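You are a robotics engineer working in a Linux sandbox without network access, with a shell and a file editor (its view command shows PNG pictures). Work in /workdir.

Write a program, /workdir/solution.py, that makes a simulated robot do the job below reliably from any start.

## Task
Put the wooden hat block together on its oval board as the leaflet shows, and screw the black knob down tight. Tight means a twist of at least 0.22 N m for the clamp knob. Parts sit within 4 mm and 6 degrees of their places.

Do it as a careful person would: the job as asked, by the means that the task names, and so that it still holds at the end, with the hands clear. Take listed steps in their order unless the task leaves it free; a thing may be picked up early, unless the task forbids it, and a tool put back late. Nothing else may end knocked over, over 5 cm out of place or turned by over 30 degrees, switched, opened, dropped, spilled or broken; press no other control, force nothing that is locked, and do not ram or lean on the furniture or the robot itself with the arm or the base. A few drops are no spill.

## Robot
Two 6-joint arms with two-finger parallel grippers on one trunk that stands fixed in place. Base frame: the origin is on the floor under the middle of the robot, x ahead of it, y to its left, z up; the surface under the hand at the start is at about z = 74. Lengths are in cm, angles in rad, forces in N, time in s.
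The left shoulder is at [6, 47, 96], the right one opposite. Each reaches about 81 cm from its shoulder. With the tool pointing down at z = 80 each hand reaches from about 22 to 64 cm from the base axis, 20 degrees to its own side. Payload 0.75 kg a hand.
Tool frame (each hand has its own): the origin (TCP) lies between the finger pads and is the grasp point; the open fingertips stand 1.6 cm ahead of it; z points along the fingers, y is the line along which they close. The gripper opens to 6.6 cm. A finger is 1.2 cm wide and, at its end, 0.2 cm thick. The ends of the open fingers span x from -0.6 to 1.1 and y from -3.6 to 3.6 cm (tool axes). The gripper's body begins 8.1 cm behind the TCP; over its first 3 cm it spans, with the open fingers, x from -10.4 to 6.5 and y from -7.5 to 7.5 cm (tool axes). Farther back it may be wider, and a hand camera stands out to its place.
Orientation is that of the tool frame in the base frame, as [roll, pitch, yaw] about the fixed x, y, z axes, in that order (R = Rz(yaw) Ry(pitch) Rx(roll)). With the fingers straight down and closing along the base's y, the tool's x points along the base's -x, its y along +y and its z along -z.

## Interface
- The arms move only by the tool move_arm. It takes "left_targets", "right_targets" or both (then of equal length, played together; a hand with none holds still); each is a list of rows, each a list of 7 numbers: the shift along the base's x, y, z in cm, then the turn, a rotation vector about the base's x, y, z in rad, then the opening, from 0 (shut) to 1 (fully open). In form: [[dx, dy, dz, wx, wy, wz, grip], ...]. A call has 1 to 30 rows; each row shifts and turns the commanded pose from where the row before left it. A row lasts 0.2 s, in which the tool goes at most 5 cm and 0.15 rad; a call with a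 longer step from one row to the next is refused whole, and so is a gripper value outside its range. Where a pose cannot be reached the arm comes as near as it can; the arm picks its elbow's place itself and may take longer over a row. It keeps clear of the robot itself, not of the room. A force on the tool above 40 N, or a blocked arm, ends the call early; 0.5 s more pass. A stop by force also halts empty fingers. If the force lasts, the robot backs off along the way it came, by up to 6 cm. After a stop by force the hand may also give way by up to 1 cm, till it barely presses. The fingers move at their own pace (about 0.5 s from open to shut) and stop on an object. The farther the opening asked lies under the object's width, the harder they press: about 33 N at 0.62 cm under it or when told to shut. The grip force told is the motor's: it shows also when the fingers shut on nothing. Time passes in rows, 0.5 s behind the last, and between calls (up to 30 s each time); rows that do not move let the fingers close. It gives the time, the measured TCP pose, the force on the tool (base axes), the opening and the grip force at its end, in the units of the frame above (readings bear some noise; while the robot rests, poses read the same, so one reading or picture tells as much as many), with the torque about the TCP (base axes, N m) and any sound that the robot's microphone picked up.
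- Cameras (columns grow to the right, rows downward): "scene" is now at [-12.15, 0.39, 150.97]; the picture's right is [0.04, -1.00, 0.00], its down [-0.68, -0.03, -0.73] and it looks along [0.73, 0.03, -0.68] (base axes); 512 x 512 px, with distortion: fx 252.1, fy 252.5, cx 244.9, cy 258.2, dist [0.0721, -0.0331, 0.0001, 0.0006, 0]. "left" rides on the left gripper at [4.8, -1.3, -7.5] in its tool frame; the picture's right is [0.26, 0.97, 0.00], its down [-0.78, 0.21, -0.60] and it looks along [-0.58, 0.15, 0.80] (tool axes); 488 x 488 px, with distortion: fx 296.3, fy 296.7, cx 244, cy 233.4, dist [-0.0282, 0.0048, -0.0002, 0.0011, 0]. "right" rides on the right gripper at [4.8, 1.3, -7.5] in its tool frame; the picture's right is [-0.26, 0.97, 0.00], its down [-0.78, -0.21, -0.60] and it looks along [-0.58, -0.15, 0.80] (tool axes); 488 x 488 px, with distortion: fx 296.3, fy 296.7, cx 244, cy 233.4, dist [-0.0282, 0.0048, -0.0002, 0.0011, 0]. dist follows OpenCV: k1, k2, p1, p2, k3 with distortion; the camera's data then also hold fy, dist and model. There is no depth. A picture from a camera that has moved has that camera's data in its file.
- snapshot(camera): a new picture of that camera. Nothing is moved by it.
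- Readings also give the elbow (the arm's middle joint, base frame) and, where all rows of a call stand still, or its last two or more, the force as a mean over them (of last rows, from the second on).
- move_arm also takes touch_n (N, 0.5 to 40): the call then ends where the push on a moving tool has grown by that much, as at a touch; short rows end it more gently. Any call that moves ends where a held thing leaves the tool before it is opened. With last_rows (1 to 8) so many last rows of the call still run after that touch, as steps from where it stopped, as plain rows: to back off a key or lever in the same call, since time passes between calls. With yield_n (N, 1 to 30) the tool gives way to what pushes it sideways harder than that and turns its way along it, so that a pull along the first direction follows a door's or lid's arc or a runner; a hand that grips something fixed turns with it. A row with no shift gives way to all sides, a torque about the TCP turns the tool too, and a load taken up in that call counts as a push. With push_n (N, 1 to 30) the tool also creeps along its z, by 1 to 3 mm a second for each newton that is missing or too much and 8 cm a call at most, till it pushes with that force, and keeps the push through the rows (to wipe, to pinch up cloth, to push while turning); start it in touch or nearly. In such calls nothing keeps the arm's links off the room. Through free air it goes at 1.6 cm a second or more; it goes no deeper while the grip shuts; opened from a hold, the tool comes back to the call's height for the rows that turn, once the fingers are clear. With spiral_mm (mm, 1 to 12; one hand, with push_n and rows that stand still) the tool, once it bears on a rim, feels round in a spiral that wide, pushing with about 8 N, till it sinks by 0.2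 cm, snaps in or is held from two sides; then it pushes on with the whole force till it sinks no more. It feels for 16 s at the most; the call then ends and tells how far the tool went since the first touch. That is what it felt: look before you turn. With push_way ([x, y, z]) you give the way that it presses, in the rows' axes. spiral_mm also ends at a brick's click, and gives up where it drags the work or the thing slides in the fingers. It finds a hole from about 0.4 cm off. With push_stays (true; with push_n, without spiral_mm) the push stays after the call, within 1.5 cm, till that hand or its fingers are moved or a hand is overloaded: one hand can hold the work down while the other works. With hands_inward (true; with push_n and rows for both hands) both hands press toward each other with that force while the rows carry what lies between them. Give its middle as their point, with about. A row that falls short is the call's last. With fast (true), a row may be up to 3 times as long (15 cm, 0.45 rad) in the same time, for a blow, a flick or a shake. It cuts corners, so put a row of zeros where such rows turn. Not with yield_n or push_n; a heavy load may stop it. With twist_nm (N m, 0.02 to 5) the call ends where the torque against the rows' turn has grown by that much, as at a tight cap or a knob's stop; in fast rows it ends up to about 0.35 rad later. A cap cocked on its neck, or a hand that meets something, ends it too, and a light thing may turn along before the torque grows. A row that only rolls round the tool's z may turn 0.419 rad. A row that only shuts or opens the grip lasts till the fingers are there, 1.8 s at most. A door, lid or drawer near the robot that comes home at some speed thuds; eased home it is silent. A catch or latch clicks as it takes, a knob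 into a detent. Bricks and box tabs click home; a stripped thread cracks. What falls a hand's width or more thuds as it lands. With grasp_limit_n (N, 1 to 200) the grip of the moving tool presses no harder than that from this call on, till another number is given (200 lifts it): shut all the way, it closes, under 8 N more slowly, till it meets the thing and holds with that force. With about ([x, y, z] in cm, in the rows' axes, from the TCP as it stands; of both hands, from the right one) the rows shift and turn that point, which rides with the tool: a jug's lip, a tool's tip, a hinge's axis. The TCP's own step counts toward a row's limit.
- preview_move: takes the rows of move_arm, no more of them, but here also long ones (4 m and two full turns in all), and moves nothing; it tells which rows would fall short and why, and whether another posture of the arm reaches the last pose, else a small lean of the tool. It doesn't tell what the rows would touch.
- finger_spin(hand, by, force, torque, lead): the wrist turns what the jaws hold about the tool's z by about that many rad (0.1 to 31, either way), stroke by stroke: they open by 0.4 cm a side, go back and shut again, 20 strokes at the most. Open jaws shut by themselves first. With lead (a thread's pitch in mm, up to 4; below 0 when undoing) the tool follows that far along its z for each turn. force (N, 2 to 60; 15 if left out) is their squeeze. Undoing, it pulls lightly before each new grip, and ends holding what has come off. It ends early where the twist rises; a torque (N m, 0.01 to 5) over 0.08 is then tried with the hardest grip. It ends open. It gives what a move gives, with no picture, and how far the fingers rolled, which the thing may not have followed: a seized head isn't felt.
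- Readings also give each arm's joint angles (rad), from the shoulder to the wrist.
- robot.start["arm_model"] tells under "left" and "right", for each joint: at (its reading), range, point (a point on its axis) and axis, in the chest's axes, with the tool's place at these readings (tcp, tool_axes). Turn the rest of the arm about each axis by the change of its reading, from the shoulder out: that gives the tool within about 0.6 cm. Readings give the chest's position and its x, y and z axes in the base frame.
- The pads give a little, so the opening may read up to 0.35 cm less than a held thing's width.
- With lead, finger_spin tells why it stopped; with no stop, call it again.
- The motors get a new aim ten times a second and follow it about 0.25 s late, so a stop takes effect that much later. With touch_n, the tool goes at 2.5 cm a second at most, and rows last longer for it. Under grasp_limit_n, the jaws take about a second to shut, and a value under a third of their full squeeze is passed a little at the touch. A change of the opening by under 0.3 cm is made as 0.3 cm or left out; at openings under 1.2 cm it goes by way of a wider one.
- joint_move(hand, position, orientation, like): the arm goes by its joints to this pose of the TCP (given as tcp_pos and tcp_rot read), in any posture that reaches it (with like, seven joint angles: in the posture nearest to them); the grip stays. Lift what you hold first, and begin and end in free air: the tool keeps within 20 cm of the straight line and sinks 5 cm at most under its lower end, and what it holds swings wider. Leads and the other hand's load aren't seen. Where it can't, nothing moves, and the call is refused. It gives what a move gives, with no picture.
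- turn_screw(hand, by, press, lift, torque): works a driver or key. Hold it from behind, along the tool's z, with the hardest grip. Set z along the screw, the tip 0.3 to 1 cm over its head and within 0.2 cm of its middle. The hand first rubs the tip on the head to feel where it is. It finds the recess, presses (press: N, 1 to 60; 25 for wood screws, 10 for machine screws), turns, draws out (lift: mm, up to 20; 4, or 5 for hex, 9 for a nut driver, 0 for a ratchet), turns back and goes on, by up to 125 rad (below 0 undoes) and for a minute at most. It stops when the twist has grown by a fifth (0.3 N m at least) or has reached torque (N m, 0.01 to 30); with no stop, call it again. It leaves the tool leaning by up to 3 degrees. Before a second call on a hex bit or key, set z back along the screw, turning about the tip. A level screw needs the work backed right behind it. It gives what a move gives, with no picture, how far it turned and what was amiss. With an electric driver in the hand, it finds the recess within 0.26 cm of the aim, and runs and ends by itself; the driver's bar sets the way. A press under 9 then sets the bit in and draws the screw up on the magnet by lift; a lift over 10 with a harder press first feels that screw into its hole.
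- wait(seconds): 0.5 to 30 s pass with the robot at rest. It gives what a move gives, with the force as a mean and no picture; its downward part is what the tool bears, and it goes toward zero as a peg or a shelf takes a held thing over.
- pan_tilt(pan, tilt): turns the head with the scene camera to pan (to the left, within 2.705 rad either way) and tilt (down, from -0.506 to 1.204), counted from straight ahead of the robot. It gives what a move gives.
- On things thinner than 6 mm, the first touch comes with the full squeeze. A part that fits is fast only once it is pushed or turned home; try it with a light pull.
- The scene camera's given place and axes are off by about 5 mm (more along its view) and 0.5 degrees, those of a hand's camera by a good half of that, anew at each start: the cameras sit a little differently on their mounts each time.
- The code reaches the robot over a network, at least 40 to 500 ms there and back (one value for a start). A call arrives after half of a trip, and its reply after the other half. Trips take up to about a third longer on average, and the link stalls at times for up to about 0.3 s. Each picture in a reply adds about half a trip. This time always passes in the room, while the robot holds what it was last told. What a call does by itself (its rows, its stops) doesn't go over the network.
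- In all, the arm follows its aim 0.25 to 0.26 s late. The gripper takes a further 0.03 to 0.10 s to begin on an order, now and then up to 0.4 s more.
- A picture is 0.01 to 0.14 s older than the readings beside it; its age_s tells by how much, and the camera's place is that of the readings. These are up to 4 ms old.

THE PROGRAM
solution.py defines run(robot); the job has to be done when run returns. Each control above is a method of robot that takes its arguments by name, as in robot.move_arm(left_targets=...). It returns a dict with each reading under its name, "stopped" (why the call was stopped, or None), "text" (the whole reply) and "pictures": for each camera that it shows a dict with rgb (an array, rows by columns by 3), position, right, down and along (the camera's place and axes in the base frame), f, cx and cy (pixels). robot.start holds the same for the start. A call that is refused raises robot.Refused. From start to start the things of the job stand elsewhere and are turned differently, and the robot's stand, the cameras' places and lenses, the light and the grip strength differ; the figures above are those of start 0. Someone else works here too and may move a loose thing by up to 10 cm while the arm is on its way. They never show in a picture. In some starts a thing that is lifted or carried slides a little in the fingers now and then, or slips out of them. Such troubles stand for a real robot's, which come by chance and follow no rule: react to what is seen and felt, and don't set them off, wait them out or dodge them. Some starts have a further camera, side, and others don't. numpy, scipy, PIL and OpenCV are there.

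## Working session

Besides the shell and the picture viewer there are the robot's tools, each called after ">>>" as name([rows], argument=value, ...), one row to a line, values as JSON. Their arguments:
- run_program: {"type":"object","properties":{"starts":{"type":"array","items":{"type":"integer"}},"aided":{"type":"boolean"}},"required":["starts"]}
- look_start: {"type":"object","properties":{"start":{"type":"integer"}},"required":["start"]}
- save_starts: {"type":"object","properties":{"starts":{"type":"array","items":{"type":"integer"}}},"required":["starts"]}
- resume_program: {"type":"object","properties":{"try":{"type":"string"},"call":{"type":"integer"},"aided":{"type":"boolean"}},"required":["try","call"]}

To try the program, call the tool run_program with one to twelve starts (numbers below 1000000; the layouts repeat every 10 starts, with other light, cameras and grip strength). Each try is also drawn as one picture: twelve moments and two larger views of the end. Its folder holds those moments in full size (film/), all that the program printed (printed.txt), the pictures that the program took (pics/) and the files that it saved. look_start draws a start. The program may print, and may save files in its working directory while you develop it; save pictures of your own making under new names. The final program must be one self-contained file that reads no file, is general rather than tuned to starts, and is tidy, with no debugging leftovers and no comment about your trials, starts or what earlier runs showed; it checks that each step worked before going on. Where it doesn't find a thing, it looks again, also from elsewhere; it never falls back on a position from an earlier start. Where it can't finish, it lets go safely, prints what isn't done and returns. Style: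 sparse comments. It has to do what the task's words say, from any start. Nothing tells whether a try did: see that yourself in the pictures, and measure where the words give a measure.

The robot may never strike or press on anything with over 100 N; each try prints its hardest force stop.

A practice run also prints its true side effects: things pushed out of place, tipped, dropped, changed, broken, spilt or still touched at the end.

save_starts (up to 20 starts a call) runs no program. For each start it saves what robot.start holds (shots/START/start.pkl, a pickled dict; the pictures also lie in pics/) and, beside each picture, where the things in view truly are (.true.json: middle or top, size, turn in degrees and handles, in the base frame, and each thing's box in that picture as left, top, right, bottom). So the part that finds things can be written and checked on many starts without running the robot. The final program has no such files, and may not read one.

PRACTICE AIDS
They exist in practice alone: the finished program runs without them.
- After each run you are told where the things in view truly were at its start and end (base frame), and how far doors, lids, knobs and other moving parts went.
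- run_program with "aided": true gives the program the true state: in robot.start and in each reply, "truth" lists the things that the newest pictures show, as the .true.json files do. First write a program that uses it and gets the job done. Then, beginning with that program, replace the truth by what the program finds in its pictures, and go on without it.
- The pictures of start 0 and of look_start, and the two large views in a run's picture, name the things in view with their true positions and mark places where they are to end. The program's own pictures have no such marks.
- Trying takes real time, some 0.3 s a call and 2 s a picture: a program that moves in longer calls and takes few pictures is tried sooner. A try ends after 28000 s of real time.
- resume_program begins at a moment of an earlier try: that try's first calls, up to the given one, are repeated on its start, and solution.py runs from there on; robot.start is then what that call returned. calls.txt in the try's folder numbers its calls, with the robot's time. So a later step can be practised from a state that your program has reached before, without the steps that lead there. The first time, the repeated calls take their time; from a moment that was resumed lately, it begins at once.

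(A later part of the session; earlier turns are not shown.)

```bash
cd /workdir/dev; sed -n 1,420p src/4_job.py
```

```text
# ---------------------------------------------------------------- finding things

FIXED = [1e-3] * 3 + [1e-4] * 3
MOUNT = [0.3, 0.3, 0.4] + [0.005] * 3
FREE = np.array([0.2, 0.2, 0.2, 0.03, 0.03, 0.03])
SETTLING = np.array([0.2, 0.2, 0.15, 0.01, 0.01, 0.025])
SEATED = np.array([0.15, 0.15, 0.02, 0.001, 0.001, 0.015])
FLAT = np.array([1, 1, 0, 0, 0, 1])
KNOB = "knob 1"
# Kept clear while the arms are not yet calibrated.
ROOM_OF_ROD = Shape().convex(level(circle(12), 0), level(circle(12), ROD_TOP))
# Kept free round a fallen part when others are put aside.
ELBOW_ROOM = Shape().convex(level(circle(17), TABLE), level(circle(17), TABLE + 0.3))

# Ways to lie once fallen over: the axis of the fall and its angle in quarter turns.
FALLS = dict(side=((0, -1), (0, 1)), end=((1, -1), (1, 1), (0, 1), (0, -1)), centre=((0, 1), (1, 1)),
             knob=((0, 0.41), (0, 2)))


def attitudes(kind):
    """Every way that a part may stand or lie on a level top, in steps of its turn."""
    span, steps = TURNS[kind]
    fallen = [about(2, np.arange(24) * np.pi / 12) @ about(axis, quarters * np.pi / 2)
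              for axis, quarters in FALLS.get(kind, ())]
    return np.vstack([about(2, np.arange(steps) * span / steps), *fallen])


class Watcher:
    """Keeps the belief up with the readings and the pictures."""

    def __init__(self, robot):
        self.robot, self.reply = robot, robot.start
        self.belief, self.gains, self.mounts, self.edge = Belief(), {}, {}, None
        self.seated, self.dropped, self.refuted, self.last_seen, self.checked = {}, set(), [], {}, True
        self.scene, self.scene_before, self.hunted, self.calibrated = None, None, set(), set()
        self.arms = {hand: Arm(self, hand) for hand in HANDS}
        self.lenses = {hand: Shot(robot.start["pictures"][hand], hand, self.gains) for hand in HANDS}
        for hand in HANDS:
            self.belief.add_arm(hand, backward(hand, self.reading(hand)))
            self.mounts[hand] = inv(self.reading(hand)) @ self.lenses[hand].given
            tool = self.belief.pose(hand)
            self.belief.put(hand + " camera", tool @ self.mounts[hand], MOUNT, hand)
            for finger in ("finger", "thumb"):
                self.belief.put(f"{finger} {hand}", tool, [0.005] * 3 + [3e-4] * 3, hand)
        self.belief.put("head", np.eye(4), FIXED)
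        self.belief.put("scene camera", np.eye(4), [0.4, 0.4, 0.7] + [0.008] * 3, "head")
        self.take(robot.start)
        for hand in HANDS:
            self.sight_fingers(self.lenses[hand], hand)

    def reading(self, hand):
        turn = Rotation.from_euler("xyz", self.reply[hand + "_tcp_rot"])
        return frame(turn.as_matrix(), self.reply[hand + "_tcp_pos"])

    def take(self, reply):
        self.reply = reply
        for hand, arm in self.arms.items():
            self.belief.moved(hand, backward(hand, self.reading(hand)), arm.load)
            for finger, sign in (("finger", 1), ("thumb", -1)):
                self.belief.local[f"{finger} {hand}"] = frame(p=(0, sign * arm.width / 2, 0))

    def call(self, control, **arguments):
        self.take(getattr(self.robot, control)(**arguments))
        return self.reply

    def look(self, camera):
        shot = Shot(self.robot.snapshot(camera=camera)["pictures"][camera], camera, self.gains)
        if camera in HANDS:
            self.belief.moved(camera, backward(camera, shot.given @ inv(self.mounts[camera])), self.arms[camera].load)
        else:
            self.belief.local["head"] = shot.given
        return shot

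    # ------------------------------------------------------------ what is known

    def lost(self):
        return [name for name in PARTS if name not in self.belief.local]

    def loose(self):
        return [name for name in PARTS if name in self.belief.local and name not in self.seated]

    def lose(self, name):
        self.last_seen[name] = self.belief.pose(name)[:2, 3]
        self.belief.forget(name)
        self.seated.pop(name, None)
        self.hunted.discard(name)

    def free_seats(self, kind):
        taken = [k for name, k in self.seated.items() if kind_of(name) == kind]
        return [k for k in range(len(seats_of(kind))) if k not in taken]

    def seat_pose(self, kind, k):
        return self.belief.pose("board") @ seats_of(kind)[k]

    def miss(self, name, k):
        """How far a part is from a seat, in the seat's axes."""
        return gap(inv(self.seat_pose(kind_of(name), k)) @ self.belief.pose(name), np.eye(4))

    def nearest_seat(self, name):
        return min(self.free_seats(kind_of(name)), key=lambda k: norm(self.miss(name, k)))

    def in_place(self, name):
        miss = self.miss(name, self.seated[name])
        if name == KNOB:
            return norm(miss[:2]) < 0.4 and miss[2] < 1.1 and norm(miss[3:5]) < 0.1
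        askew = norm(miss[3:]) > (0.06 if kind_of(name) == "bar" else 0.085)
        return norm(miss[:3]) < 0.35 and not askew and not self.cramps(name)

    def cramps(self, name):
        """Whether a part is an end of the crown that stands too far in for the centre block to pass."""
        inward = -self.miss(name, self.seated[name])[0]
        return kind_of(name) == "end" and "centre 1" not in self.seated and inward > 0.22

    def on_table(self, xy, margin):
        return np.all(xy @ self.edge[:, :2].T + self.edge[:, 2] < -margin, -1)

    def roomy(self, kind, poses, terrain, margin, from_edge=3):
        """Whether a part at each of these poses has the bare table under it and so much room round it."""
        footprints = apply(poses, SHAPES[kind].skin[::3])[..., :2]
        return self.on_table(footprints, from_edge).all(-1) & (terrain.height(footprints, margin).max(-1) < TABLE + 0.1)

    def terrain(self, *without, built=False):
        """What stands in the way now, or with the room that the building will need."""
        things = [(SHAPES[kind_of(name)], self.belief.pose(name)) for name in bodies(self.belief)
                  if name not in without and self.belief.carrier[name] not in HANDS]
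        if len(self.calibrated) < 2 and "board" in self.belief.local:
            things.append((ROOM_OF_ROD, self.belief.pose("board")))
        if built:
            things += [(SHAPES[kind], self.seat_pose(kind, k)) for kind in PAIRS for k in (0, 1)]
            things += [(ELBOW_ROOM, frame(p=self.belief.pose(name)[:3, 3] * (1, 1, 0)))
                       for name in self.dropped.intersection(self.loose()).difference(without)]
        return Terrain(things)

    # ------------------------------------------------------------ within one picture

    def observe(self, shot, names, widest=10.0):
        """Updates the belief by those of the things that show where expected. Gives them, and those amiss."""
        names, amiss = [name for name in names if name in self.belief.local], set()
        while names:
            belief, shares = fit(self.belief, shot, names, widest)
            poor = [name for name, (share, count) in shares.items() if share < (0.55 if count > 25 else 0.4)]
            if not poor:
                self.belief = belief
                return {name for name, (_, count) in shares.items() if count > 15}, amiss
            worst = min(poor, key=lambda name: shares[name][0])
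            names.remove(worst)
            if shares[worst][1] > 25:
                amiss.add(worst)
        return set(), amiss

    def trials(self, shot, name, poses, sigma, carrier=None):
        """Fits a thing from each of several poses. Gives (merit, belief) of those that hold, best first."""
        results = []
        for pose in poses:
            belief = copy.deepcopy(self.belief)
            belief.put(name, pose, sigma, carrier)
            belief, shares = fit(belief, shot, [name, *self.seated] if name == "board" else [name], 8)
            count = sum(count for _, count in shares.values())
            share = sum(share * count for share, count in shares.values()) / max(count, 1)
            if share > 0.6 and count > 15:
                colour = looks_right(belief, shot, name)
                if colour > 0.45:
                    results.append((share + colour, belief))
        return sorted(results, key=lambda result: -result[0])

    def candidates(self, shot, name, count, at=None, radius=None):
        """Poses that a thing may have by its colour, anywhere on the table or near a point."""
        step = 1.5 if name in ("board", "leaflet", "hat") and at is None else 0.8
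        spots = grid((15, -90), (100, 90), step) if at is None else disc(at, radius, step)
        spots = spots[self.on_table(spots, -8 if name == "hat" else 0)]
        return search(self.belief, shot, name, spots, count) if len(spots) else []

    def landings(self, name, shots, at, radius, count):
        """Likely poses of rest of a part near a point, on the table or on other things, by these pictures."""
        shape, terrain, spots = SHAPES[kind_of(name)], self.terrain(name), disc(at, radius, 0.9)
        spots, maps, likely = spots[self.on_table(spots, 0)], [], 0
        if not len(spots):
            return []
        for shot in shots:
            back = inv(self.belief.pose(shot.camera))
            fresh = 0.15 + 0.85 * changes(shot, self.scene_before) if shot is self.scene else 0.55
            colours = colour_map(self.belief, shot, kind_of(name), name, norm(apply(back, np.r_[at[:2], TABLE])), fresh)
            P = np.array([np.c_[spots, terrain.height(spots, margin) + shape.core[2] / 2 + 0.7] for margin in (0, 3)])
            likely += sample(cv2.blur(colours[..., 0], (5, 5)), shot.pixels(apply(back, P)), 0).max(0)
            maps.append((shot, colours, back))
        spots, R = spots[np.argsort(-likely)[:250]], attitudes(kind_of(name))
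        poses = terrain.bear(shape, np.tile(R, (len(spots), 1, 1)), np.repeat(spots, len(R), 0))
        scores = np.prod([0.15 + appearance(shot, colours, shape, back @ poses) for shot, colours, back in maps], 0)
        return distinct(poses, scores, count, 1.3, 0.3)

    def find_table(self, shot):
        spots = grid((10, -100), (96, 100), 1.0)
        uv = shot.pixels(apply(inv(self.belief.pose(shot.camera)), level(spots, TABLE)))
        green = np.uint8(sample(likeness(shot.image, "table"), uv[:, None], 0).reshape(201, -1) > 0.7)
        green = cv2.morphologyEx(green, cv2.MORPH_OPEN, np.ones((4, 4)))
        labels = (cv2.connectedComponents(cv2.dilate(green, np.ones((19, 7))))[1] * green).ravel()
        if green.sum() < 1500:
            raise Trouble("the table is not in sight")
        self.edge = ConvexHull(spots[labels == np.bincount(labels[labels > 0]).argmax()]).equations

    def find_board(self, shot):
        """Finds the board roughly; one that has been moved is taken to be turned only a little."""
        poses, known = self.candidates(shot, "board", 4), "board" in self.belief.local
        if known:
            R = self.belief.pose("board")[:3, :3]
            poses = [frame(about(2, turn) @ R, pose[:3, 3]) for pose in poses[:2] for turn in np.linspace(-0.6, 0.6, 9)]
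        found = self.trials(shot, "board", poses, RESTING)
        if not found:
            raise Trouble("the board is not in sight")
        self.belief, self.checked = found[0][1], not known
        self.belief.loosen("board", RESTING * (0.3, 0.3, 0, 0, 0, 2))

    def sight_board(self, shot, doubt):
        """Finds the board exactly by its rim and pins, when its turn may be off by so much."""
        believed = self.belief.pose("board")
        poses = [frame(about(2, turn) @ believed[:3, :3], pose[:3, 3])
                 for pose in self.candidates(shot, "board", 1, believed[:3, 3], 6)
                 for turn in grid([-doubt], [doubt], 0.08)[:, 0]]
        found = self.trials(shot, "board", poses, RESTING * (1, 1, 1, 1, 1, 0.3))
        if not found or found[0][0] < 1.5 - 0.02 * len(self.seated):
            return False
        self.belief.sighted("board", shot.camera, inv(found[0][1].pose(shot.camera)) @ found[0][1].pose("board"))
        return "board" in self.observe(shot, ["board", *self.seated])[0]

    def sight_fingers(self, shot, hand):
        """Finds how a hand's camera sits, from the fingers in its picture."""
        results = []
        for d in ((0, 0, 0), *np.eye(3) * 0.4, *np.eye(3) * -0.4):
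            belief = copy.deepcopy(self.belief)
            belief.put(shot.camera, belief.pose(hand) @ shifted(self.mounts[hand], d), MOUNT, hand)
            belief, shares = fit(belief, shot, [f"finger {hand}", f"thumb {hand}"], 14)
            results.append((sum(share for share, _ in shares.values()), belief))
        self.belief = max(results, key=lambda result: result[0])[1]

    def gather(self, shot):
        """Finds lost parts that stand on the table, the surest first."""
        names, offers = [name for name in self.lost() if name not in self.dropped], []
        terrain = self.terrain("leaflet", "hat")
        for kind, name in {kind_of(name): name for name in names}.items():
            for pose in self.candidates(shot, name, 8):
                refuted = any(kind == other and norm(pose[:2, 3] - xy) < 3 for other, xy in self.refuted)
                if not refuted and terrain.sunk(apply(pose, SHAPES[kind].skin)) < 0.2:
                    offers += [(kind, merit - looks_right(belief, shot, name), belief.pose(name))
                               for merit, belief in self.trials(shot, name, [pose], RESTING)]
        while offers and names:
            scored = []
            for kind, share, pose in offers:
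                for name in [name for name in names if kind_of(name) == kind][:1]:
                    self.belief.put(name, pose, RESTING)
                    scored.append((share * looks_right(self.belief, shot, name), name, pose))
                    self.belief.forget(name)
            score, name, pose = max(scored, key=lambda offer: offer[0], default=(0, None, None))
            if score < 0.42:
                break
            self.belief.put(name, pose, RESTING)
            names.remove(name)

    def inspect(self, shot, name):
        """Finds a loose part exactly in a hand's picture, where it is believed or near there."""
        pose, fallen = self.belief.pose(name), name in self.dropped
        turns = np.arange(8) * np.pi / 4 if kind_of(name) == "end" and not fallen else [0]
        found = self.trials(shot, name, [frame(about(2, t) @ pose[:3, :3], pose[:3, 3]) for t in turns],
                            FREE * 2 if fallen else RESTING * 0.6)
        if not fallen and (not found or found[0][0] < 1.45):
            found += self.trials(shot, name, self.candidates(shot, name, 8, pose[:3, 3], 12), RESTING * 0.6)
        merit, belief = max(found, key=lambda result: result[0], default=(0, None))
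        if merit < 1.3:
            self.refuted.append((kind_of(name), pose[:2, 3]))
            self.lose(name)
            raise Trouble(f"the {title(name)} is not where it was")
        self.belief = belief

    def spot(self, shot, name, at):
        """Finds a part in any attitude near a point, in a hand's picture. Gives whether it did."""
        self.observe(shot, ["board", *self.seated])
        shape, terrain = SHAPES[kind_of(name)], self.terrain(name, "leaflet", "hat")
        poses, inner = self.landings(name, [self.scene, shot], at, 16, 30), 0.85 * shape.skin + 0.15 * shape.core
        found = [belief for merit, belief in self.trials(shot, name, poses, FREE * 4)
                 if merit > 1.52 and terrain.sunk(apply(belief.pose(name), inner)) < 0.3]
        if not found:
            return False
        self.belief = found[0]
        pose, k = self.belief.pose(name), self.nearest_seat(name)
        upright = pose[2, 2] > (0.985 if self.roomy(kind_of(name), pose, terrain, 0, 0) else 0.997)
        if norm(self.miss(name, k)[:2]) < 0.6 and norm(self.miss(name, k)[3:]) < 0.15:
            self.belief.put(name, pose, SETTLING, "board")
            self.seated[name], self.checked = k, False
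            self.dropped.discard(name)
        elif upright and pose[2, 3] < TABLE + 0.8:
            self.belief.put(name, levelled(shape, pose), RESTING * 0.6)
            self.dropped.discard(name)
        return True

    def refit(self, shot, arm):
        """Looks for the load all over the fingers if it does not show well where it was."""
        def share(belief):
            return fit(belief, shot, [name])[1].get(name, (0, 0))[0]

        name, pivot = arm.load, frame(p=PINCH)
        least = share(self.belief)
        if least < 0.9:
            tool, held = arm.pose(), self.belief.local[name]
            poses = [tool @ pivot @ frame(about(1, pitch), (x, 0, z)) @ inv(pivot) @ held
                     for pitch in (0, -0.15, 0.15, -0.35, 0.35, -0.6, 0.6)
                     for x, z in ((0, 0), (0, 0.6), (0.7, 0), (-0.7, 0), (0, -0.6), (0, 1.2))]
            poses += [tool @ held @ frame(about(2, turn)) for turn in (-0.33, -0.17, 0.17, 0.33)]
            for _, belief in self.trials(shot, name, poses, FREE * (2, 0.5, 2, 1, 3, 1), arm.hand)[:3]:
                if share(belief) > least + 0.04:
                    self.belief, least = belief, share(belief)

    def watch(self, arm):
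        """Measures how the load sits in the fingers. Gives how many more things of the board show than are amiss."""
        name, shot = arm.load, self.look(arm.hand)
        self.belief.loosen(name, FREE * 0.5)
        self.belief.loosen("board", RESTING * 0.04)
        for other in self.seated:
            self.belief.loosen(other, SEATED * (0.3 if kind_of(other) in HEAVY else 0.05))
        self.refit(shot, arm)
        seen, amiss = self.observe(shot, [name, "board", *self.seated])
        if name not in seen:
            raise Trouble(f"the {title(name)} sits oddly in the fingers")
        return len(seen - {name}) - len(amiss - {name})

    def gauge(self, shot, name, k, least=0.6):
        """Measures how a part sits at a seat, down or still hanging. Gives whether it shows there."""
        seat = self.seat_pose(kind_of(name), k)
        aside, best = self.miss(name, k) * FLAT if name in self.belief.local else np.zeros(6), (least, None)
        for height in (0.7, 0, 1.4) if name == KNOB else (0, 0.8, 1.6, 2.4):
            belief = copy.deepcopy(self.belief)
            belief.put(name, seat @ nudge(frame(p=height * UP), aside), SETTLING, "board")
            belief, shares = fit(belief, shot, [name])
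            share, count = shares.get(name, (0, 0))
            merit = share - 0.15 * (height > 0 and name != KNOB)
            if count > (5 if kind_of(name) == "centre" else 20) and merit > best[0]:
                best = merit, belief
        if best[1] is None:
            return False
        self.belief = best[1]
        miss = self.miss(name, k)
        if name != KNOB and miss[2] < 0.35 and norm(miss[3:5]) < 0.05:
            self.belief.put(name, self.seat_pose(kind_of(name), k) @ nudge(np.eye(4), miss * FLAT), SEATED, "board")
            self.observe(shot, ["board", *self.seated])
        return True


# ---------------------------------------------------------------- looking round

class Scout(Watcher):
    """Moves the head and the empty hands to see things."""

    def __init__(self, robot):
        super().__init__(robot)
        self.chance = np.random.default_rng(0)

    def clear_view(self):
        """Swings both hands aside at their height, and aims the head at the table."""
        for hand, arm in self.arms.items():
            arm.rise(max(0, 104 - arm.pose()[2, 3]), 3)
            arm.glide(PARKED[hand], 3)
            arm.restate()
        self.call("pan_tilt", pan=0.0, tilt=0.9)

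    def park(self, but=None):
        for hand, arm in self.arms.items():
            if hand != but and norm(gap(arm.pose(), PARKED[hand])[:3]) > 4:
                arm.opening = OPEN
                arm.travel(PARKED[hand])
                if not arm.in_step:
                    arm.restate()

    def work_with(self, hand):
        self.park(but=hand)
        return self.arms[hand]

    def survey(self):
        """Checks the whole table with the head's camera and finds what has moved."""
        self.park()
        shot = self.scene = self.look("scene")
        if self.edge is None:
            self.find_table(shot)
        if self.scene_before is None or self.checked and not self.dropped:
            self.scene_before = shot
        for name in ("leaflet", "hat"):
            if name not in self.belief.local:
                for pose in self.candidates(shot, name, 1):
                    self.belief.put(name, pose, RESTING)
        if "board" not in self.observe(shot, ["board", *self.seated])[0]:
            self.find_board(shot)
        for name in self.loose():
            standing = self.belief.carrier[name] is None and name not in self.dropped
            if standing and in_view(self.belief, shot, name) > 0.5:
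                found = self.trials(shot, name, [self.belief.pose(name)], RESTING * 0.5)
                if not found or looks_right(found[0][1], shot, name) < 0.55:
                    self.lose(name)
                else:
                    self.belief.put(name, found[0][1].pose(name), RESTING * 0.5)
        self.gather(shot)

    def viewpoints(self, hand, target, distances):
        """Clear tool poses from which the hand's camera sees a point beyond the fingers, with their costs."""
        ways = np.meshgrid(np.arange(24) * np.pi / 12, np.arange(-0.3, 0.75, 0.15), distances)
        azimuth, lean, distance = np.reshape(ways, (3, -1))
        R, mount = about(2, azimuth) @ about(1, -lean) @ DOWN, self.mounts[hand]
        sight = unit(mount[:3, :3] @ (0, -0.25, 1))
        T = frame(R, target - (R @ sight) * distance[:, None] - R @ mount[:3, 3])
        cost = strain(self.belief.solve(hand, T)) + (lean - 0.2) ** 2 + 0.05 * np.abs(distance - distances[0])
        clear = np.isfinite(cost) & (headroom(self.terrain(), hand, T, OPEN, 3) < -3)
        return T[clear], cost[clear]

    def views(self, target, distances, focus=None):
        """Pictures of a point by either hand, the nearer one first, from where a part in focus shows well."""
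        for hand in sorted(HANDS, key=lambda hand: norm(self.arms[hand].pose()[:3, 3] - target)):
            arm, (T, cost) = self.arms[hand], self.viewpoints(hand, target, distances)
            if len(T):
                cost += 0.3 * norm(arm.solve(T) - arm.aim) + 0.3 * self.chance.random(len(T))
                if focus in self.belief.local:
                    T, cost = (values[np.argsort(cost)[:90:3]] for values in (T, cost))
                    cost -= [8 * in_view(self.belief.posed(hand, q), self.lenses[hand], focus) for q in arm.solve(T)]
```

```bash
cd /workdir/dev; sed -n 420,780p src/4_job.py
```

```text
                    cost -= [8 * in_view(self.belief.posed(hand, q), self.lenses[hand], focus) for q in arm.solve(T)]
                self.work_with(hand).opening = OPEN
                arm.travel(T[cost.argmin()])
                yield self.look(hand)

    def overviews(self, focus=None):
        """Pictures in which the board has been found."""
        for shot in self.views(self.belief.pose("board")[:3, 3] + 5 * UP, [27, 22, 32], focus):
            self.belief.loosen("board", RESTING * 0.1)
            if "board" in self.observe(shot, ["board", *self.seated])[0] or self.sight_board(shot, 0.4):
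                yield shot

    def circle_board(self, arm):
        """Learns an arm's offsets from pictures of the board in unlike postures."""
        used, good = [], 0
        while good < 4 and len(used) < good + 3:
            T, cost = self.viewpoints(arm.hand, self.belief.pose("board")[:3, 3], [30, 26, 36])
            if not len(T):
                break
            q = arm.solve(T)
            novelty = np.min([norm((q - old) * (1, 1, 1, 2, 1.5, 0.6)) for old in used], 0) if used else 0
            used.append(q[np.argmin(cost - 1.5 * novelty + 0.3 * self.chance.random(len(T)))])
            arm.travel(arm.pose(used[-1]))
            shot = self.look(arm.hand)
            if good == 0:
                self.sight_fingers(shot, arm.hand)
            good += self.sight_board(shot, 1.5 if self.belief.spread("board")[5] > 0.2 else 0.24)
        if good < 3:
            raise Trouble(f"the {arm.hand} hand's camera does not see the board")

    def calibrate(self, hand):
        """Calibrates an arm, and keeps the result only if the board has stood still meanwhile."""
        arm = self.work_with(hand)
        before = copy.deepcopy(self.belief)
        try:
            self.circle_board(arm)
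            self.park()
            if fit(before.posed(hand, arm.q), self.look("scene"), ["board"], 1)[1].get("board", [0])[0] < 0.65:
                raise Trouble("the board has been moved")
        except Trouble:
            self.belief = before.posed(hand, arm.q)
            raise
        self.calibrated.add(hand)

    def hunt(self, name):
        """Looks for a lost part by the hands' cameras: where the head's suggests, in its seats, and all round."""
        self.hunted.add(name)
        self.dropped.add(name)
        last = self.last_seen.get(name, self.belief.pose("board")[:2, 3])
        for guess in self.landings(name, [self.scene], last, 22 if name in self.last_seen else 70, 1):
            self.belief.put(name, guess, FREE)
            try:
                for shot in self.views(apply(guess, SHAPES[kind_of(name)].core), [27, 22, 32], name):
                    if self.spot(shot, name, guess[:2, 3]):
                        return
            except Trouble:
                self.belief.forget(name)
                raise
            self.belief.forget(name)
        for shot in self.overviews():
            for k in self.free_seats(kind_of(name))[:2]:
                if self.gauge(shot, name, k, 0.75):
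                    self.seated[name], self.checked = k, False
                    self.dropped.discard(name)
                    return
        spots = grid((33, -60), (69, 60), 20)
        spots = np.r_[[last], spots[self.on_table(spots, 0)]]
        for at in spots[np.argsort(norm(spots - last))]:
            for shot in itertools.islice(self.views(np.r_[at, TABLE + 2], [30, 25, 36]), 1):
                if self.spot(shot, name, at):
                    return
        raise Trouble(f"a {title(name)} is nowhere to be seen")


# ---------------------------------------------------------------- planning

Plan = collections.namedtuple("Plan", "cost hand grasp stop", defaults=(np.inf, None, None, None))


def shortlist(costs):
    """A few of each hand's cheapest grasps."""
    return [Plan(cost[i], hand, i) for hand, cost in zip(HANDS, costs)
            for i in np.argsort(cost)[:12:2] if np.isfinite(cost[i])]


class Planner(Scout):
    """Chooses parts, hands, grasps and stops on the way."""

    def __init__(self, robot):
        super().__init__(robot)
        self.shunted = collections.Counter()

    def takes(self, name, terrain, pose=None):
        """The cost, for either hand, of each grasp of a part where it stands, or at another pose."""
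        G, widths, own, _ = GRASPS[kind_of(name)]
        poses = (self.belief.pose(name) if pose is None else pose) @ G
        costs = np.array([own + rate(self.belief, terrain, hand, poses, widths + 1.6, 2.5) for hand in HANDS])
        stretch = ramp(np.array([self.belief.solve(hand, poses)[:, 2] for hand in HANDS]) - CRANK, 0.7, 0.35)
        return costs + 4 * (kind_of(name) in HEAVY) * stretch ** 2

    def gives(self, kind, k, terrain):
        """The cost, for either hand, of each grasp of a part at its seat."""
        G, widths, own, square = GRASPS[kind]
        costs = np.full((2, len(G)), np.inf)
        for cost, hand in zip(costs, HANDS):
            cost[square] = own[square] + rate(self.belief, terrain, hand, self.seat_pose(kind, k) @ G[square],
                                              widths[square] + 0.7, ENTRY[kind] + 3, LET_GO[kind])
        return costs

    def by_stop(self, name, k, takes, gives, terrain, margin=2.5, held=None, attitude=np.eye(3)):
        """The best plan that puts a part on the table in one grasp, to go on to its seat in another."""
        kind, here = kind_of(name), self.belief.pose(name)[:3, 3]
        G, spots = GRASPS[kind][0], level(grid((26, -70), (70, 70), 3.0), TABLE - (SHAPES[kind].A @ attitude[2]).min())
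        stops = frame((about(2, np.arange(12) * np.pi / 6) @ attitude)[:, None], spots).reshape(-1, 4, 4)
        stops = stops[self.roomy(kind, stops, terrain, margin)]
        if not (takes and gives and len(stops)):
            return Plan()
        if held is None:
            down = [way.cost + rate(self.belief, terrain, way.hand, stops @ G[way.grasp], OPEN, 6) for way in takes]
        else:
            down = [rate(self.belief, terrain, takes[0].hand, stops @ held, 0, 6, 1)]
        up = np.array([way.cost + rate(self.belief, terrain, way.hand, stops @ G[way.grasp], OPEN, 6) for way in gives])
        detour = norm(stops[:, :3, 3] - here) + norm(stops[:, :3, 3] - self.seat_pose(kind, k)[:3, 3])
        total = np.min(down, 0) + up.min(0).clip(max=np.inf if held is None else 20) + 0.02 * detour + 3
        j = total.argmin()
        return takes[np.argmin(down, 0)[j]]._replace(cost=total[j], stop=stops[j])

    def plan(self, name, k, aside=False):
        """The cheapest way to bring a part to a seat, or only aside to a roomy place."""
        terrain = self.terrain(name)
        takes, gives = self.takes(name, terrain), self.gives(kind_of(name), k, terrain)
        if aside:
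            return self.by_stop(name, k, shortlist(takes), shortlist(gives), self.terrain(built=True), 4)
        side, i = np.unravel_index(np.argmin(takes + gives), takes.shape)
        plans = [Plan((takes + gives)[side, i], HANDS[side], i)]
        if plans[0].cost > takes.min() + gives.min() + 5:
            plans.append(self.by_stop(name, k, shortlist(takes), shortlist(gives), terrain))
        if name in self.dropped and all(np.isinf(plan.cost) for plan in plans):
            plans.append(self.turn_about(name, k, takes, terrain))
        return min(plans, key=lambda plan: plan.cost)

    def turn_about(self, name, k, takes, terrain):
        """A plan that lays a fallen part down again, so turned that it can be stood up from there."""
        G, _, own, square = GRASPS[kind_of(name)]
        slanting = np.nonzero(square & (own < 1.1) & (np.abs(G[:, 2, 2] + np.sqrt(0.5)) < 0.01))[0]
        R = attitudes(kind_of(name))
        return self.by_stop(name, k, shortlist(takes), [Plan(0, hand, i) for hand in HANDS for i in slanting], terrain,
                            attitude=R[np.argmax(R[:, 2] @ self.belief.pose(name)[2, :3])])

    def handiest(self, paths, terrain, opening, lift):
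        """The hand and the tool path that suit best, if any does."""
        costs = np.array([rate(self.belief, terrain, hand, paths.reshape(-1, 4, 4), opening, lift) for hand in HANDS])
        costs = costs.reshape(2, *paths.shape[:2]).max(2)
        side, i = np.unravel_index(costs.argmin(), costs.shape)
        return (HANDS[side], paths[i]) if np.isfinite(costs.min()) else None

    def flick(self, kind, pose, terrain):
        """A stroke that stands a lying side piece up, or rolls the centre block onto a narrow face."""
        paths = []
        for rim, along in RIMS.get(kind, ()) if abs(pose[2, 1]) > 0.98 else ():
            edge, ahead = apply(pose, rim), unit(pose[:3, :3] @ along * (1, 1, 0))
            behind = shifted(pose, np.outer((-4, -7.5), ahead))
            if edge[2] > TABLE + 4 and self.roomy(kind, behind, terrain, 0.5, 2).all():
                way = edge - FLICK @ (ahead, UP) + self.chance.uniform(-0.2, 0.3) * ahead
                for y, lean in itertools.product((ahead, -ahead), np.linspace(-0.5, 0.5, 11)):
                    R = rot(0.2 * np.cross(ahead, UP)) @ np.c_[np.cross(UP, y), y, -UP] @ about(1, lean)
                    paths.append(frame(R, way - R @ (PINCH + 0.3 * abs(lean) * UP)))
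        return self.handiest(np.array(paths), terrain, 0, 1) if paths else None

    def drag(self, name, terrain):
        """A stroke that pulls a part by its top toward the nearest place where it can be taken or rolled."""
        kind, pose = kind_of(name), self.belief.pose(name)
        shape, moves = SHAPES[kind], level(disc(np.zeros(2), 30, 2.5), 0)
        moves = moves[np.argsort(norm(moves))[1:]]
        goals, R = shifted(levelled(shape, pose), moves), pointings(np.radians(np.arange(-30, 61, 5)))
        skin, own = apply(pose, shape.skin), Terrain([(shape, pose)])
        for move, goal in zip(*(values[self.roomy(kind, goals, terrain, 1)] for values in (moves, goals))):
            overlaps = terrain.shortfall(skin + np.linspace(0, 1, 12)[:, None, None] * move, np.zeros(len(skin)))
            if overlaps.max() < max(overlaps[0], 0) + 0.5 and self.workable(name, terrain, goal):
                for aside in (-0.7 * unit(move), 2 * pose[:3, 2], -2 * pose[:3, 2]):
                    top = apply(pose, shape.core) + aside
                    top[2] = own.height(top) - 0.6
                    way = top + np.linspace(0, min(norm(move) + 2, 7), 8)[:, None] * unit(move)
                    stroke = self.handiest(frame(R[:, None], way - (R @ PINCH)[:, None]), terrain, 0, 1)
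                    if stroke:
                        return stroke

    def workable(self, name, terrain, pose=None):
        """Whether a part can be taken or rolled where it is, or at another pose."""
        pose = self.belief.pose(name) if pose is None else pose
        return np.isfinite(self.takes(name, terrain, pose)).any() or bool(self.flick(kind_of(name), pose, terrain))

    def can_move(self, name):
        seat = self.free_seats(kind_of(name))[0]
        return self.shunted[name] < 3 and np.isfinite(self.plan(name, seat, aside=True).cost)

    def choose(self, kind):
        """The part to go on with, its seat (none if it can't be taken), and whether it only has to go aside."""
        loose = self.loose()
        names = [name for name in loose if kind_of(name) == kind]
        first = sorted(self.dropped.intersection(names))[:1] or names
        if kind in ("side", "end"):
            later, order = self.terrain(*loose, built=True), list(SEATS).index
            for name in loose:
                hemmed = order(kind_of(name)) > order(kind) and np.isinf(self.takes(name, later)).all()
                if hemmed and self.can_move(name):
                    return name, 0, True
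        costs = {(name, k): self.plan(name, k).cost for name in names for k in self.free_seats(kind)}

        def with_partner(pair):
            others = [min(cost, 50) for (name, k), cost in costs.items() if name != pair[0] and k != pair[1]]
            return costs[pair] + 1.001 * min(others, default=0)

        best = min((pair for pair in costs if pair[0] in first), key=with_partner)
        if np.isfinite(costs[best]):
            return *best, False
        name = best[0]
        for test in (self.workable, self.drag):
            if test(name, self.terrain(name)):
                break
            for other in loose:
                if other != name and test(name, self.terrain(name, other)) and self.can_move(other):
                    return other, 0, True
        return name, None, False


# ---------------------------------------------------------------- handling the parts

# Pieces go in a little clear of the brim; the crown's are then pressed out against it, to leave room within.
CLEAR_OF_BRIM = dict(short=(0.08, 0), side=(0, 0.5), end=(-0.2, 0))
OUTWARD = dict(side=(0, -0.95, 0, 0, 0, 0), end=(0.55, 0, 0, 0, 0, 0))
# Tries at a seat: steps along it, steps away from the side that caught, and cant.
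ATTEMPTS = {None: [(0, 0, 0), (0, 0, 0), (1, 0, 0), (-1, 0, 0), (0, 1, 0), (0, -1, 0)],
            "short": [(0, 0, 0), (0.5, 1, 0), (0, 0, 0), (0.5, -1, 0), (-1, 0, 0), (1, 0, 0)],
            "end": [(0, 0, 0), (0, 0, 0), (0, 0, 1), (0, 0, -1), (0, 0, 0)]}
# Ways into a seat: height over the entry, shift across it, and cant.
STRAIGHT = [(1.1, 0, 0), (-1.2, 0, 0)]
CANTED = [(1.1, -0.45, 1), (-0.45, -0.45, 1), (-0.8, 0.35, 1), (-1.8, 0.1, 0)]
# Where a fingertip pushes down a part that hangs between the others.
PUSH_AT = dict(end=((-0.6, 0, 8.4),), centre=((2.7, 0, 8.4), (-2.7, 0, 8.4)))


def over(T, height):
    """A tool pose raised within the plane of its pads."""
    return shifted(T, height * unit(UP - T[2, 1] * T[:3, 1]))


class Builder(Planner):
    """Takes parts up, puts them down and seats them."""

    def __init__(self, robot):
        super().__init__(robot)
        self.faults, self.mended, self.twist = set(), collections.Counter(), 0.0

    def stand_off(self, hand, T):
        """A clear pose behind a grasp, from which the camera sees the place between the fingers."""
        poses = np.array([shifted(T @ frame(p=(x, 0, -back)), up * UP) for x, back, up in
                          ((3, 9, 0), (2, 7, 1), (0, 8, 1), (0, 5, 3), (0, 2, 5), (0, 0, 6))])
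        good = np.isfinite(strain(self.belief.solve(hand, poses), 0.5))
        good &= headroom(self.terrain(), hand, poses, OPEN, 1) < -0.7
        return poses[good.argmax() if good.any() else -1]

    def approach(self, name, k, aside):
        """Brings a hand just over its grasp, going by pictures. Gives the plan, and how far over it is."""
        (G, widths), seen_from = GRASPS[kind_of(name)][:2], None
        for _ in range(6):
            plan = self.plan(name, k, aside)
            if not np.isfinite(plan.cost):
                raise Trouble(f"the {title(name)} is out of reach")
            arm, before = self.work_with(plan.hand), self.belief.pose(name)
            T = before @ G[plan.grasp]
            if seen_from != plan.hand:
                arm.opening = OPEN
                arm.travel(self.stand_off(plan.hand, T))
                self.inspect(self.look(plan.hand), name)
                seen_from = plan.hand if norm(gap(before, self.belief.pose(name))[:3]) < 2.5 else None
                continue
            arm.opening = min(OPEN, widths[plan.grasp] + 1.6)
            above = headroom(self.terrain(), plan.hand, T[None], widths[plan.grasp] - 2)[0].clip(1, 4) + 0.9
            arm.travel(over(T, above + 0.6))
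            arm.settle(over(T, above), 0.2, 1)
            if name in self.observe(self.look(plan.hand), [name])[0]:
                return plan, above
            seen_from = None
        raise Trouble(f"the {title(name)} does not keep still")

    def pick(self, name, plan, above):
        arm, (G, width, _, square) = self.arms[plan.hand], (field[plan.grasp] for field in GRASPS[kind_of(name)])
        rest = self.belief.pose(name)
        T, opening = rest @ G, arm.opening
        if norm(gap(over(T, above), arm.pose())[:2]) > 0.2:
            arm.settle(over(T, above), 0.2)
        arm.glide(T, 0.6)
        if norm(gap(T, arm.pose())[:3]) > 0.7:
            raise Trouble(f"the fingers met something at the {title(name)}")
        arm.grip(0)
        if abs(arm.width + 0.15 - width) > 0.6:
            arm.grip(opening)
            raise Trouble(f"the grasp of the {title(name)} failed")
        arm.load, arm.span = name, width
        self.dropped.discard(name)
        off = gap(inv(arm.pose()) @ T, np.eye(4)) * (1, 0, 1, 0, 1, 0)
        self.belief.put(name, arm.pose() @ nudge(np.eye(4), off) @ inv(G), FREE, arm.hand)
        pinched, gripped = apply(inv(self.belief.local[name]), PINCH), arm.width
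        arm.rise(2.5, 1.0)
        self.watch(arm)
        slide = norm(apply(inv(self.belief.local[name]), PINCH) - pinched)
        if square and (slide > 0.9 or arm.width < gripped - 0.2):
            self.set_down(arm, rest)
            raise Trouble(f"the {title(name)} slid in the fingers")
        return arm

    def tool_for(self, arm, pose, above=0.0):
        return shifted(pose, above * UP) @ inv(self.belief.local[arm.load])

    def let_go(self, arm, pose, sigma, carrier=None):
        name, arm.load = arm.load, None
        self.belief.put(name, pose, sigma, carrier)
        wide = min(OPEN, arm.span + 1.5)
        arm.grip(wide if headroom(self.terrain(), arm.hand, arm.pose()[None], wide)[0] < 0.2 else arm.span + 0.8)
        arm.rise(4.5, 1.0)

    def set_down(self, arm, pose):
        arm.travel(self.tool_for(arm, pose, 2.0))
        with contextlib.suppress(Trouble):
            self.watch(arm)
        arm.settle(self.tool_for(arm, pose, 1.0), 0.3, 2)
        arm.glide(self.tool_for(arm, pose, -0.2), 0.5)
        if pose[2, 2] < 0.99:
            self.dropped.add(arm.load)
        self.let_go(arm, pose, FREE if arm.load in self.dropped else RESTING * 0.5)

    def opening_for(self, kind, k):
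        """Where a part goes in, against its seat: clear of the brim and midway between the crown's sides."""
        offset = np.r_[CLEAR_OF_BRIM.get(kind, (0, 0)), 0, 0, 0, 0].astype(float)
        if kind in ("end", "centre", "bar"):
            back = inv(self.seat_pose(kind, k))
            faces = [apply(back @ self.belief.pose(name), [(-5, 2.684, 5), (5, 2.684, 5)])
                     for name in ("side 1", "side 2")]
            slope, middle = np.mean([np.polyfit(face[:, 0], face[:, 1], 1) for face in faces], 0)
            offset[[1, 5]] = middle if kind == "end" else 0, slope
        return offset

    def aim_for(self, arm, k, above, aside):
        kind = kind_of(arm.load)
        return self.tool_for(arm, self.seat_pose(kind, k) @ nudge(np.eye(4), self.opening_for(kind, k) + aside), above)

    def lookouts(self, arm, goal):
        """Clear poses, at or near this one, from which the board shows past the load."""
        def rating(T):
            return prospect(self.belief.posed(arm.hand, arm.solve(T)), self.lenses[arm.hand], ["board", *self.seated])

        if rating(goal) > 0.8:
            yield goal
        poses = shifted(goal, grid((-9, -9, 0), (9, 9, 6), 3))
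        poses = poses[np.isfinite(strain(arm.solve(poses), 0.5)) & (arm.need(self.terrain(arm.load), poses) < 1)]
        yield from poses[np.argsort([0.05 * norm(gap(T, goal)) - rating(T) for T in poses])[:2]]

    def line_up(self, arm, k, above, aside):
        """Holds the load exactly over its seat, going by pictures."""
        for _ in range(3):
```

```bash
cd /workdir/dev; sed -n 780,1119p src/4_job.py
```

```text
        for _ in range(3):
            arm.settle(self.aim_for(arm, k, above, aside), 0.1)
            if self.watch(arm) < 0:
                raise Trouble("the board is not where it was")
            miss = self.miss(arm.load, k) - self.opening_for(kind_of(arm.load), k) - aside
            if norm(miss[:2]) + 6 * abs(miss[5]) < 0.14 and abs(miss[2] - above) < 0.4:
                break

    def enter(self, arm, k, aside, cant):
        """Starts the load into its seat: straight, or canted with one edge first to part the crown's sides."""
        entry = ENTRY[kind_of(arm.load)]
        ways = [(entry + z, aside + cant * np.array([0, y, 0, -0.14 * roll, 0, 0]))
                for z, y, roll in (CANTED if cant else STRAIGHT)]
        self.line_up(arm, k, *ways[0])
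        arm.glide([self.aim_for(arm, k, *way) for way in ways[1:]], 0.35)
        self.watch(arm)
        if arm.load == KNOB and self.miss(KNOB, k)[2] > entry - 0.6:
            arm.feel_about()
            self.watch(arm)
        return self.miss(arm.load, k)[2] < entry - 0.6

    def lower(self, arm, k, aside):
        """Lets the load down in stages, as far as the fingers can go along. Gives whether it went."""
        name, terrain = arm.load, self.terrain(arm.load)
        home = aside + np.array(OUTWARD.get(kind_of(name), [0] * 6))
        low, lower = (headroom(terrain, arm.hand, self.aim_for(arm, k, 0, way)[None], arm.span + gape)[0]
                      for way, gape in ((aside, 0), (home, 0.7)))
        low, top = max(low, 0.5), self.miss(name, k)[2]
        for height in np.linspace(top, low, int(np.ceil(max(top - low - 0.3, 0) / 2.5)) + 1)[1:]:
            arm.glide(self.aim_for(arm, k, height, aside), 0.7)
            if self.miss(name, k)[2] > height + 1.1:
                return False
        if low < 1.85:
            arm.glide([self.aim_for(arm, k, above, home) for above in (low, lower if lower > 0.3 else -0.3)], 0.4)
        self.watch(arm)
        return self.miss(name, k)[2] < max(low, lower) + (0.8 if kind_of(name) in PUSH_AT else 0)

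    def insert(self, arm, k):
        name, kind = arm.load, kind_of(arm.load)
        for lookout in self.lookouts(arm, self.aim_for(arm, k, ENTRY[kind] + 2.0, 0)):
            arm.travel(lookout)
            if self.watch(arm) > 0:
                break
        else:
            raise Trouble("the board is not where it was")
        if norm(self.miss(name, k)[:3] - (ENTRY[kind] + 2.0) * UP) > 1.5:
            arm.travel(self.aim_for(arm, k, ENTRY[kind] + 2.0, 0))
        away = 0
        for x, y, cant in ATTEMPTS.get(kind, ATTEMPTS[None]):
            aside = np.array([0.12 * x, 0.12 * y * (away or 1), 0, 0, 0, 0])
            if self.enter(arm, k, aside, cant) and (name == KNOB or self.lower(arm, k, aside)):
                break
            away = away or np.sign(self.miss(name, k)[3])
            arm.rise(max(1.0, ENTRY[kind] + 1.5 - self.miss(name, k)[2]), 0.8)
            self.watch(arm)
        else:
            raise Trouble(f"the {title(name)} does not go in")
        self.seated[name] = k
        self.let_go(arm, self.seat_pose(kind, k) @ nudge(np.eye(4), self.miss(name, k) * FLAT), SEATED, "board")
        shot = self.look(arm.hand)
        self.observe(shot, ["board", *(other for other in self.seated if other != name)])
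        if not (self.gauge(shot, name, k) and self.in_place(name)):
            self.audit(name)

    def reach_in(self, T, opening, above):
        """Brings an empty hand just over the handiest of these poses. Gives the arm and that pose."""
        way = self.handiest(shifted(T[:, None], 0.5 * UP), self.terrain(), opening, above + 1)
        if not way:
            raise Trouble("no hand gets at the work")
        arm, T = self.work_with(way[0]), shifted(way[1][0], -0.5 * UP)
        arm.opening = opening
        arm.travel(shifted(T, (above + 1) * UP))
        self.observe(self.look(arm.hand), ["board", *self.seated])
        arm.settle(shifted(T, above * UP), 0.2)
        return arm, T

    def push_down(self, name):
        """Pushes a hanging part home with the shut fingers."""
        R, height = pointings(np.linspace(-0.5, 0.5, 7)), self.miss(name, self.seated[name])[2]
        tops = apply(self.belief.pose(name), PUSH_AT[kind_of(name)])
        arm, T = self.reach_in(np.vstack([frame(R, at - R @ PINCH) for at in tops]), 0, 1)
        arm.glide(shifted(T, -(height + 0.7) * UP), 0.4)
        arm.rise(height + 3)
        self.audit(name)

    def spread(self, depth):
        """Eases the crown's ends out to the brim, by opening the fingers between them on either side of the rod."""
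        R = pointings(np.linspace(-0.7, 0.7, 15), (-np.pi / 2, np.pi / 2))
        between = self.belief.pose("board") @ frame(R, SEATS["bar"] - R @ (PINCH - depth * UP))
        arm, T = self.reach_in(between, 3.6, depth + 1.5)
        arm.glide(T, 0.5)
        for opening in (*np.linspace(4.5, OPEN, 7), 4.5):
            arm.grip(opening)
        arm.rise(5)
        ends = [name for name in self.seated if kind_of(name) == "end"]
        for name in ends:
            self.belief.put(name, self.seat_pose("end", self.seated[name]), SEATED, "board")
        self.audit(*ends)

    def audit(self, *suspects):
        """Checks the parts on the board, from a second side before one counts as out of place, and mends faults."""
        doubtful, missing = set(self.seated), None
        suspects = [*suspects, *(name for name in self.seated if not self.in_place(name))]
        for shot in self.overviews(*suspects[:1]):
            amiss = self.observe(shot, ["board", *self.seated])[1].union(suspects)
            unseen = {name for name in doubtful & amiss if not self.gauge(shot, name, self.seated[name])}
            missing = unseen if missing is None else missing & unseen
            doubtful = {name for name in doubtful if name in missing or not self.in_place(name)}
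            if not doubtful:
                break
        if missing is None:
            raise Trouble("the hands' cameras do not see the board")
        self.checked, self.faults = True, doubtful
        for name in sorted(doubtful):
            self.mended[name] += 1
            miss, tries = self.miss(name, self.seated[name]), self.mended[name]
            if tries > 4 or self.twist:
                continue
            if name in missing:
                self.lose(name)
                self.dropped.add(name)
            elif kind_of(name) in PUSH_AT and miss[2] > 0.3 and tries < 3:
                return self.push_down(name)
            elif self.cramps(name) and miss[2] < 0.3:
                return self.spread(1.1 + 0.3 * tries)
            elif np.isfinite(self.plan(name, self.seated[name]).cost):
                del self.seated[name]

    def dislodge(self, name):
        """Rolls or drags a part that no grasp gets at with the shut fingertips, and leaves it to be found anew."""
        terrain, before = self.terrain(name), self.belief.pose(name)
        flick = self.flick(kind_of(name), before, terrain)
        stroke = flick or np.isinf(self.takes(name, terrain)).all() and self.drag(name, terrain)
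        if not stroke:
            self.lose(name)
            raise Trouble(f"the {title(name)} is out of reach")
        arm, path = self.work_with(stroke[0]), stroke[1]
        arm.opening = OPEN
        arm.travel(shifted(path[0], 4.5 * UP))
        self.inspect(self.look(arm.hand), name)
        arm.grip(0)
        touch = apply(path[0], PINCH)
        path = shifted(path, apply(self.belief.pose(name) @ inv(before), touch) - touch)
        arm.settle(shifted(path[0], 2.5 * UP), 0.2)
        arm.glide(path[0], 0.4)
        self.belief.put(name, shifted(before, (path[-1] - path[0])[:3, 3] * (1, 1, 0)), FREE)
        self.lose(name)
        self.dropped.add(name)
        if not arm.play(arm.solve(path[1:-1]) if flick else arm.paced(path[:-1], 0.8)):
            arm.glide(path[-1], 0.6)
        arm.rise(9)

    def step(self, kind):
        """Moves one part: to its seat if possible, else to a better place on the table."""
        if all(kind_of(name) != kind for name in self.loose()):
            return self.hunt(next(name for name in self.lost() if kind_of(name) == kind))
        name, k, aside = self.choose(kind)
        if k is None:
            return self.dislodge(name)
        plan, above = self.approach(name, k, aside)
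        arm = self.pick(name, plan, above)
        if plan.stop is None:
            self.insert(arm, k)
        else:
            self.set_down(arm, plan.stop)
            self.shunted[name] += aside


# ---------------------------------------------------------------- the job

TURN_STEP, KNOB_GAPE = 0.135, 5.6
# Readings of the twist include the wrist's friction: what counts as resisting, as tight, and as surely tight.
FIRM, TIGHT, VERY_TIGHT = 0.18, 0.26, 0.34


class Job(Builder):
    """Builds in the leaflet's order, screws the knob down, and recovers from what goes wrong."""

    def __init__(self, robot):
        super().__init__(robot)
        self.suspects = []

    def stroke(self):
        """The hand and the longest clockwise run of grips on the knob, in the frame of its seat."""
        seat, terrain, best = self.seat_pose("knob", 0), self.terrain(KNOB), (-np.inf, None, None)
        for hand, lean in itertools.product(HANDS, np.radians(np.arange(-30, 31, 3))):
            R = about(2, -TURN_STEP * np.arange(96)) @ DOWN @ about(1, lean)
            grips = frame(R, 0.65 * UP - R @ PINCH)
            q = self.belief.solve(hand, shifted(seat @ grips, UP))
            good = (strain(q) < 1.0) & (headroom(terrain, hand, shifted(seat @ grips, 0.4 * UP), KNOB_GAPE) < 0)
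            cuts = np.nonzero(~good[1:] | ~good[:-1] | (np.abs(np.diff(q, axis=0)).max(1) > 0.3))[0] + 1
            run = max(np.split(np.arange(96), cuts), key=len)[:41]
            merit = np.log(len(run)) - 1.5 * abs(lean) - 0.5 * strain(q[run]).mean()
            if len(run) > 5 and merit > best[0]:
                best = merit, hand, grips[run]
        if best[1] is None:
            raise Trouble("no hand can turn the knob")
        return best[1:]

    def knob_height(self, hand):
        shot = self.look(hand)
        self.belief.loosen(KNOB, (0, 0, 0.08, 0, 0, 0))
        self.belief.loosen("board", RESTING * 0.1)
        if KNOB not in self.observe(shot, ["board", *self.seated])[0] or not self.in_place(KNOB):
            raise Trouble("the knob is not on the rod")
        return max(0, self.miss(KNOB, 0)[2])

    def turn(self, arm, path, rows):
        """Turns the gripped knob along a path till it resists. Gives how many rows it went, and the twists felt."""
        twists = []
        for done in range(1, len(path), rows):
            stop = arm.play(path[done:done + rows])
            twists.append(-self.reading(arm.hand)[:3, 2] @ self.reply[arm.hand + "_moment"])
            astray = norm(gap(arm.pose(), arm.pose(arm.aim))[:2]) > 0.5
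            if stop or astray or twists[-1] > VERY_TIGHT or sum(twist > FIRM for twist in twists[-3:]) > 1:
                break
        return done + rows, twists

    def tighten(self):
        """Screws the knob down stroke by stroke, till it resists in one fresh grip after another."""
        hand, grips = self.stroke()
        arm, peaks = self.work_with(hand), []

        def poses(height):
            return shifted(self.seat_pose("knob", 0) @ grips, height * UP)

        arm.opening = KNOB_GAPE
        arm.travel(poses(3.2)[0])
        for _ in range(int(70 / (len(grips) * TURN_STEP)) + 12):
            height = self.knob_height(hand)
            if height < 0.4 and (sum(peak > VERY_TIGHT for peak in peaks) >= 3 or len(peaks) >= 8):
                self.twist, self.checked = max(peaks), False
                return
            arm.settle(poses(height + 1.7)[0], 0.25, 2)
            arm.glide(poses(height)[0], 0.7)
            arm.grip(0)
            if abs(arm.width - 3.5) > 0.4:
                arm.grip(KNOB_GAPE)
                raise Trouble("the grasp of the knob failed")
            done, twists = self.turn(arm, arm.solve(poses(height - 0.1)), 3)
            peaks = peaks + [max(twists)] if max(twists[:3]) > FIRM else []
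            arm.grip(KNOB_GAPE)
            arm.rise(2.5)
            arm.play(arm.solve(poses(height + 2.5)[done - 1::-1]))
        raise Trouble("the knob does not come tight")

    def put_aside(self, arm):
        """Stands the load on a free part of the table."""
        name, kind, terrain = arm.load, kind_of(arm.load), self.terrain(arm.load)
        k, held = self.free_seats(kind)[0], inv(self.belief.local[name])
        gives = shortlist(self.gives(kind, k, terrain)) or shortlist([GRASPS[kind][2]] * 2)
        plan = self.by_stop(name, k, [Plan(0, arm.hand)], gives, terrain, held=held)
        if not np.isfinite(plan.cost):
            raise Trouble(f"there is no room to put the {title(name)} down")
        self.set_down(arm, plan.stop)

    def recover(self):
        """Lifts the hands out of the work and empties them."""
        for arm in self.arms.values():
            name = arm.load
            if name and not arm.holds:
                arm.load = None
                k = self.nearest_seat(name)
                if norm(self.miss(name, k)[:2]) < 1.5:
                    self.belief.put(name, self.seat_pose(kind_of(name), k), SEATED, "board")
                    self.seated[name], self.suspects = k, [name]
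                else:
                    self.lose(name)
                    self.dropped.add(name)
            if "board" in self.belief.local:
                need = arm.need(self.terrain(arm.load), arm.pose()[None])[0]
                if need > 0:
                    arm.rise(min(need, 15), 1.0)
            if arm.load:
                self.put_aside(arm)

    def advance(self):
        """Does the next thing that is needed. Gives whether all is done."""
        if "board" not in self.belief.local:
            self.clear_view()
        self.survey()
        kind = next((kind_of(name) for name in PARTS if name not in self.seated), None)
        unsought = [name for name in self.lost() if name not in self.hunted]
        if len(self.calibrated) < 2:
            for hand in sorted(set(HANDS) - self.calibrated):
                self.calibrate(hand)
            self.checked = True
        elif unsought:
            self.hunt(unsought[0])
        elif not self.checked:
            self.audit(*self.suspects)
            self.suspects = []
        elif kind:
            self.step(kind)
            self.checked &= kind != "bar"
        elif not self.twist:
            self.tighten()
        else:
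            return True

    def give_up(self):
        """Lets a load down onto what is under it, and draws the hands back."""
        for arm in self.arms.values():
                if arm.load:
                    skin = apply(self.belief.pose(arm.load), SHAPES[kind_of(arm.load)].skin)
                    drop = self.terrain(arm.load).shortfall(skin, np.zeros(len(skin))).clip(max=0)
                    arm.glide(shifted(arm.pose(), drop * UP), 0.5)
                    self.let_go(arm, self.belief.pose(arm.load), FREE)
            self.park()

    def work(self):
        idle, most, shaken = 0, 0, False
        while idle < 45:
            try:
                if shaken:
                    self.recover()
                shaken = False
                if self.advance():
                    break
            except Exception as trouble:
                print(f"Taking it up afresh: {trouble}.")
                shaken, self.checked = True, False
            idle, most = 0 if len(self.seated) > most else idle + 1, max(most, len(self.seated))
        else:
            self.give_up()
        self.report()

    def report(self):
        open_points = [f"a {title(name)} is not in its place" for name in PARTS
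                       if name not in self.seated or name in self.faults]
        if self.twist < TIGHT:
            open_points.append("the knob is not known to be tight")
        print("Not done: " + "; ".join(open_points) + "." if open_points
              else f"The hat block is together, and the knob resisted {self.twist:.2f} N m.")


def run(robot):
    Job(robot).work()
```

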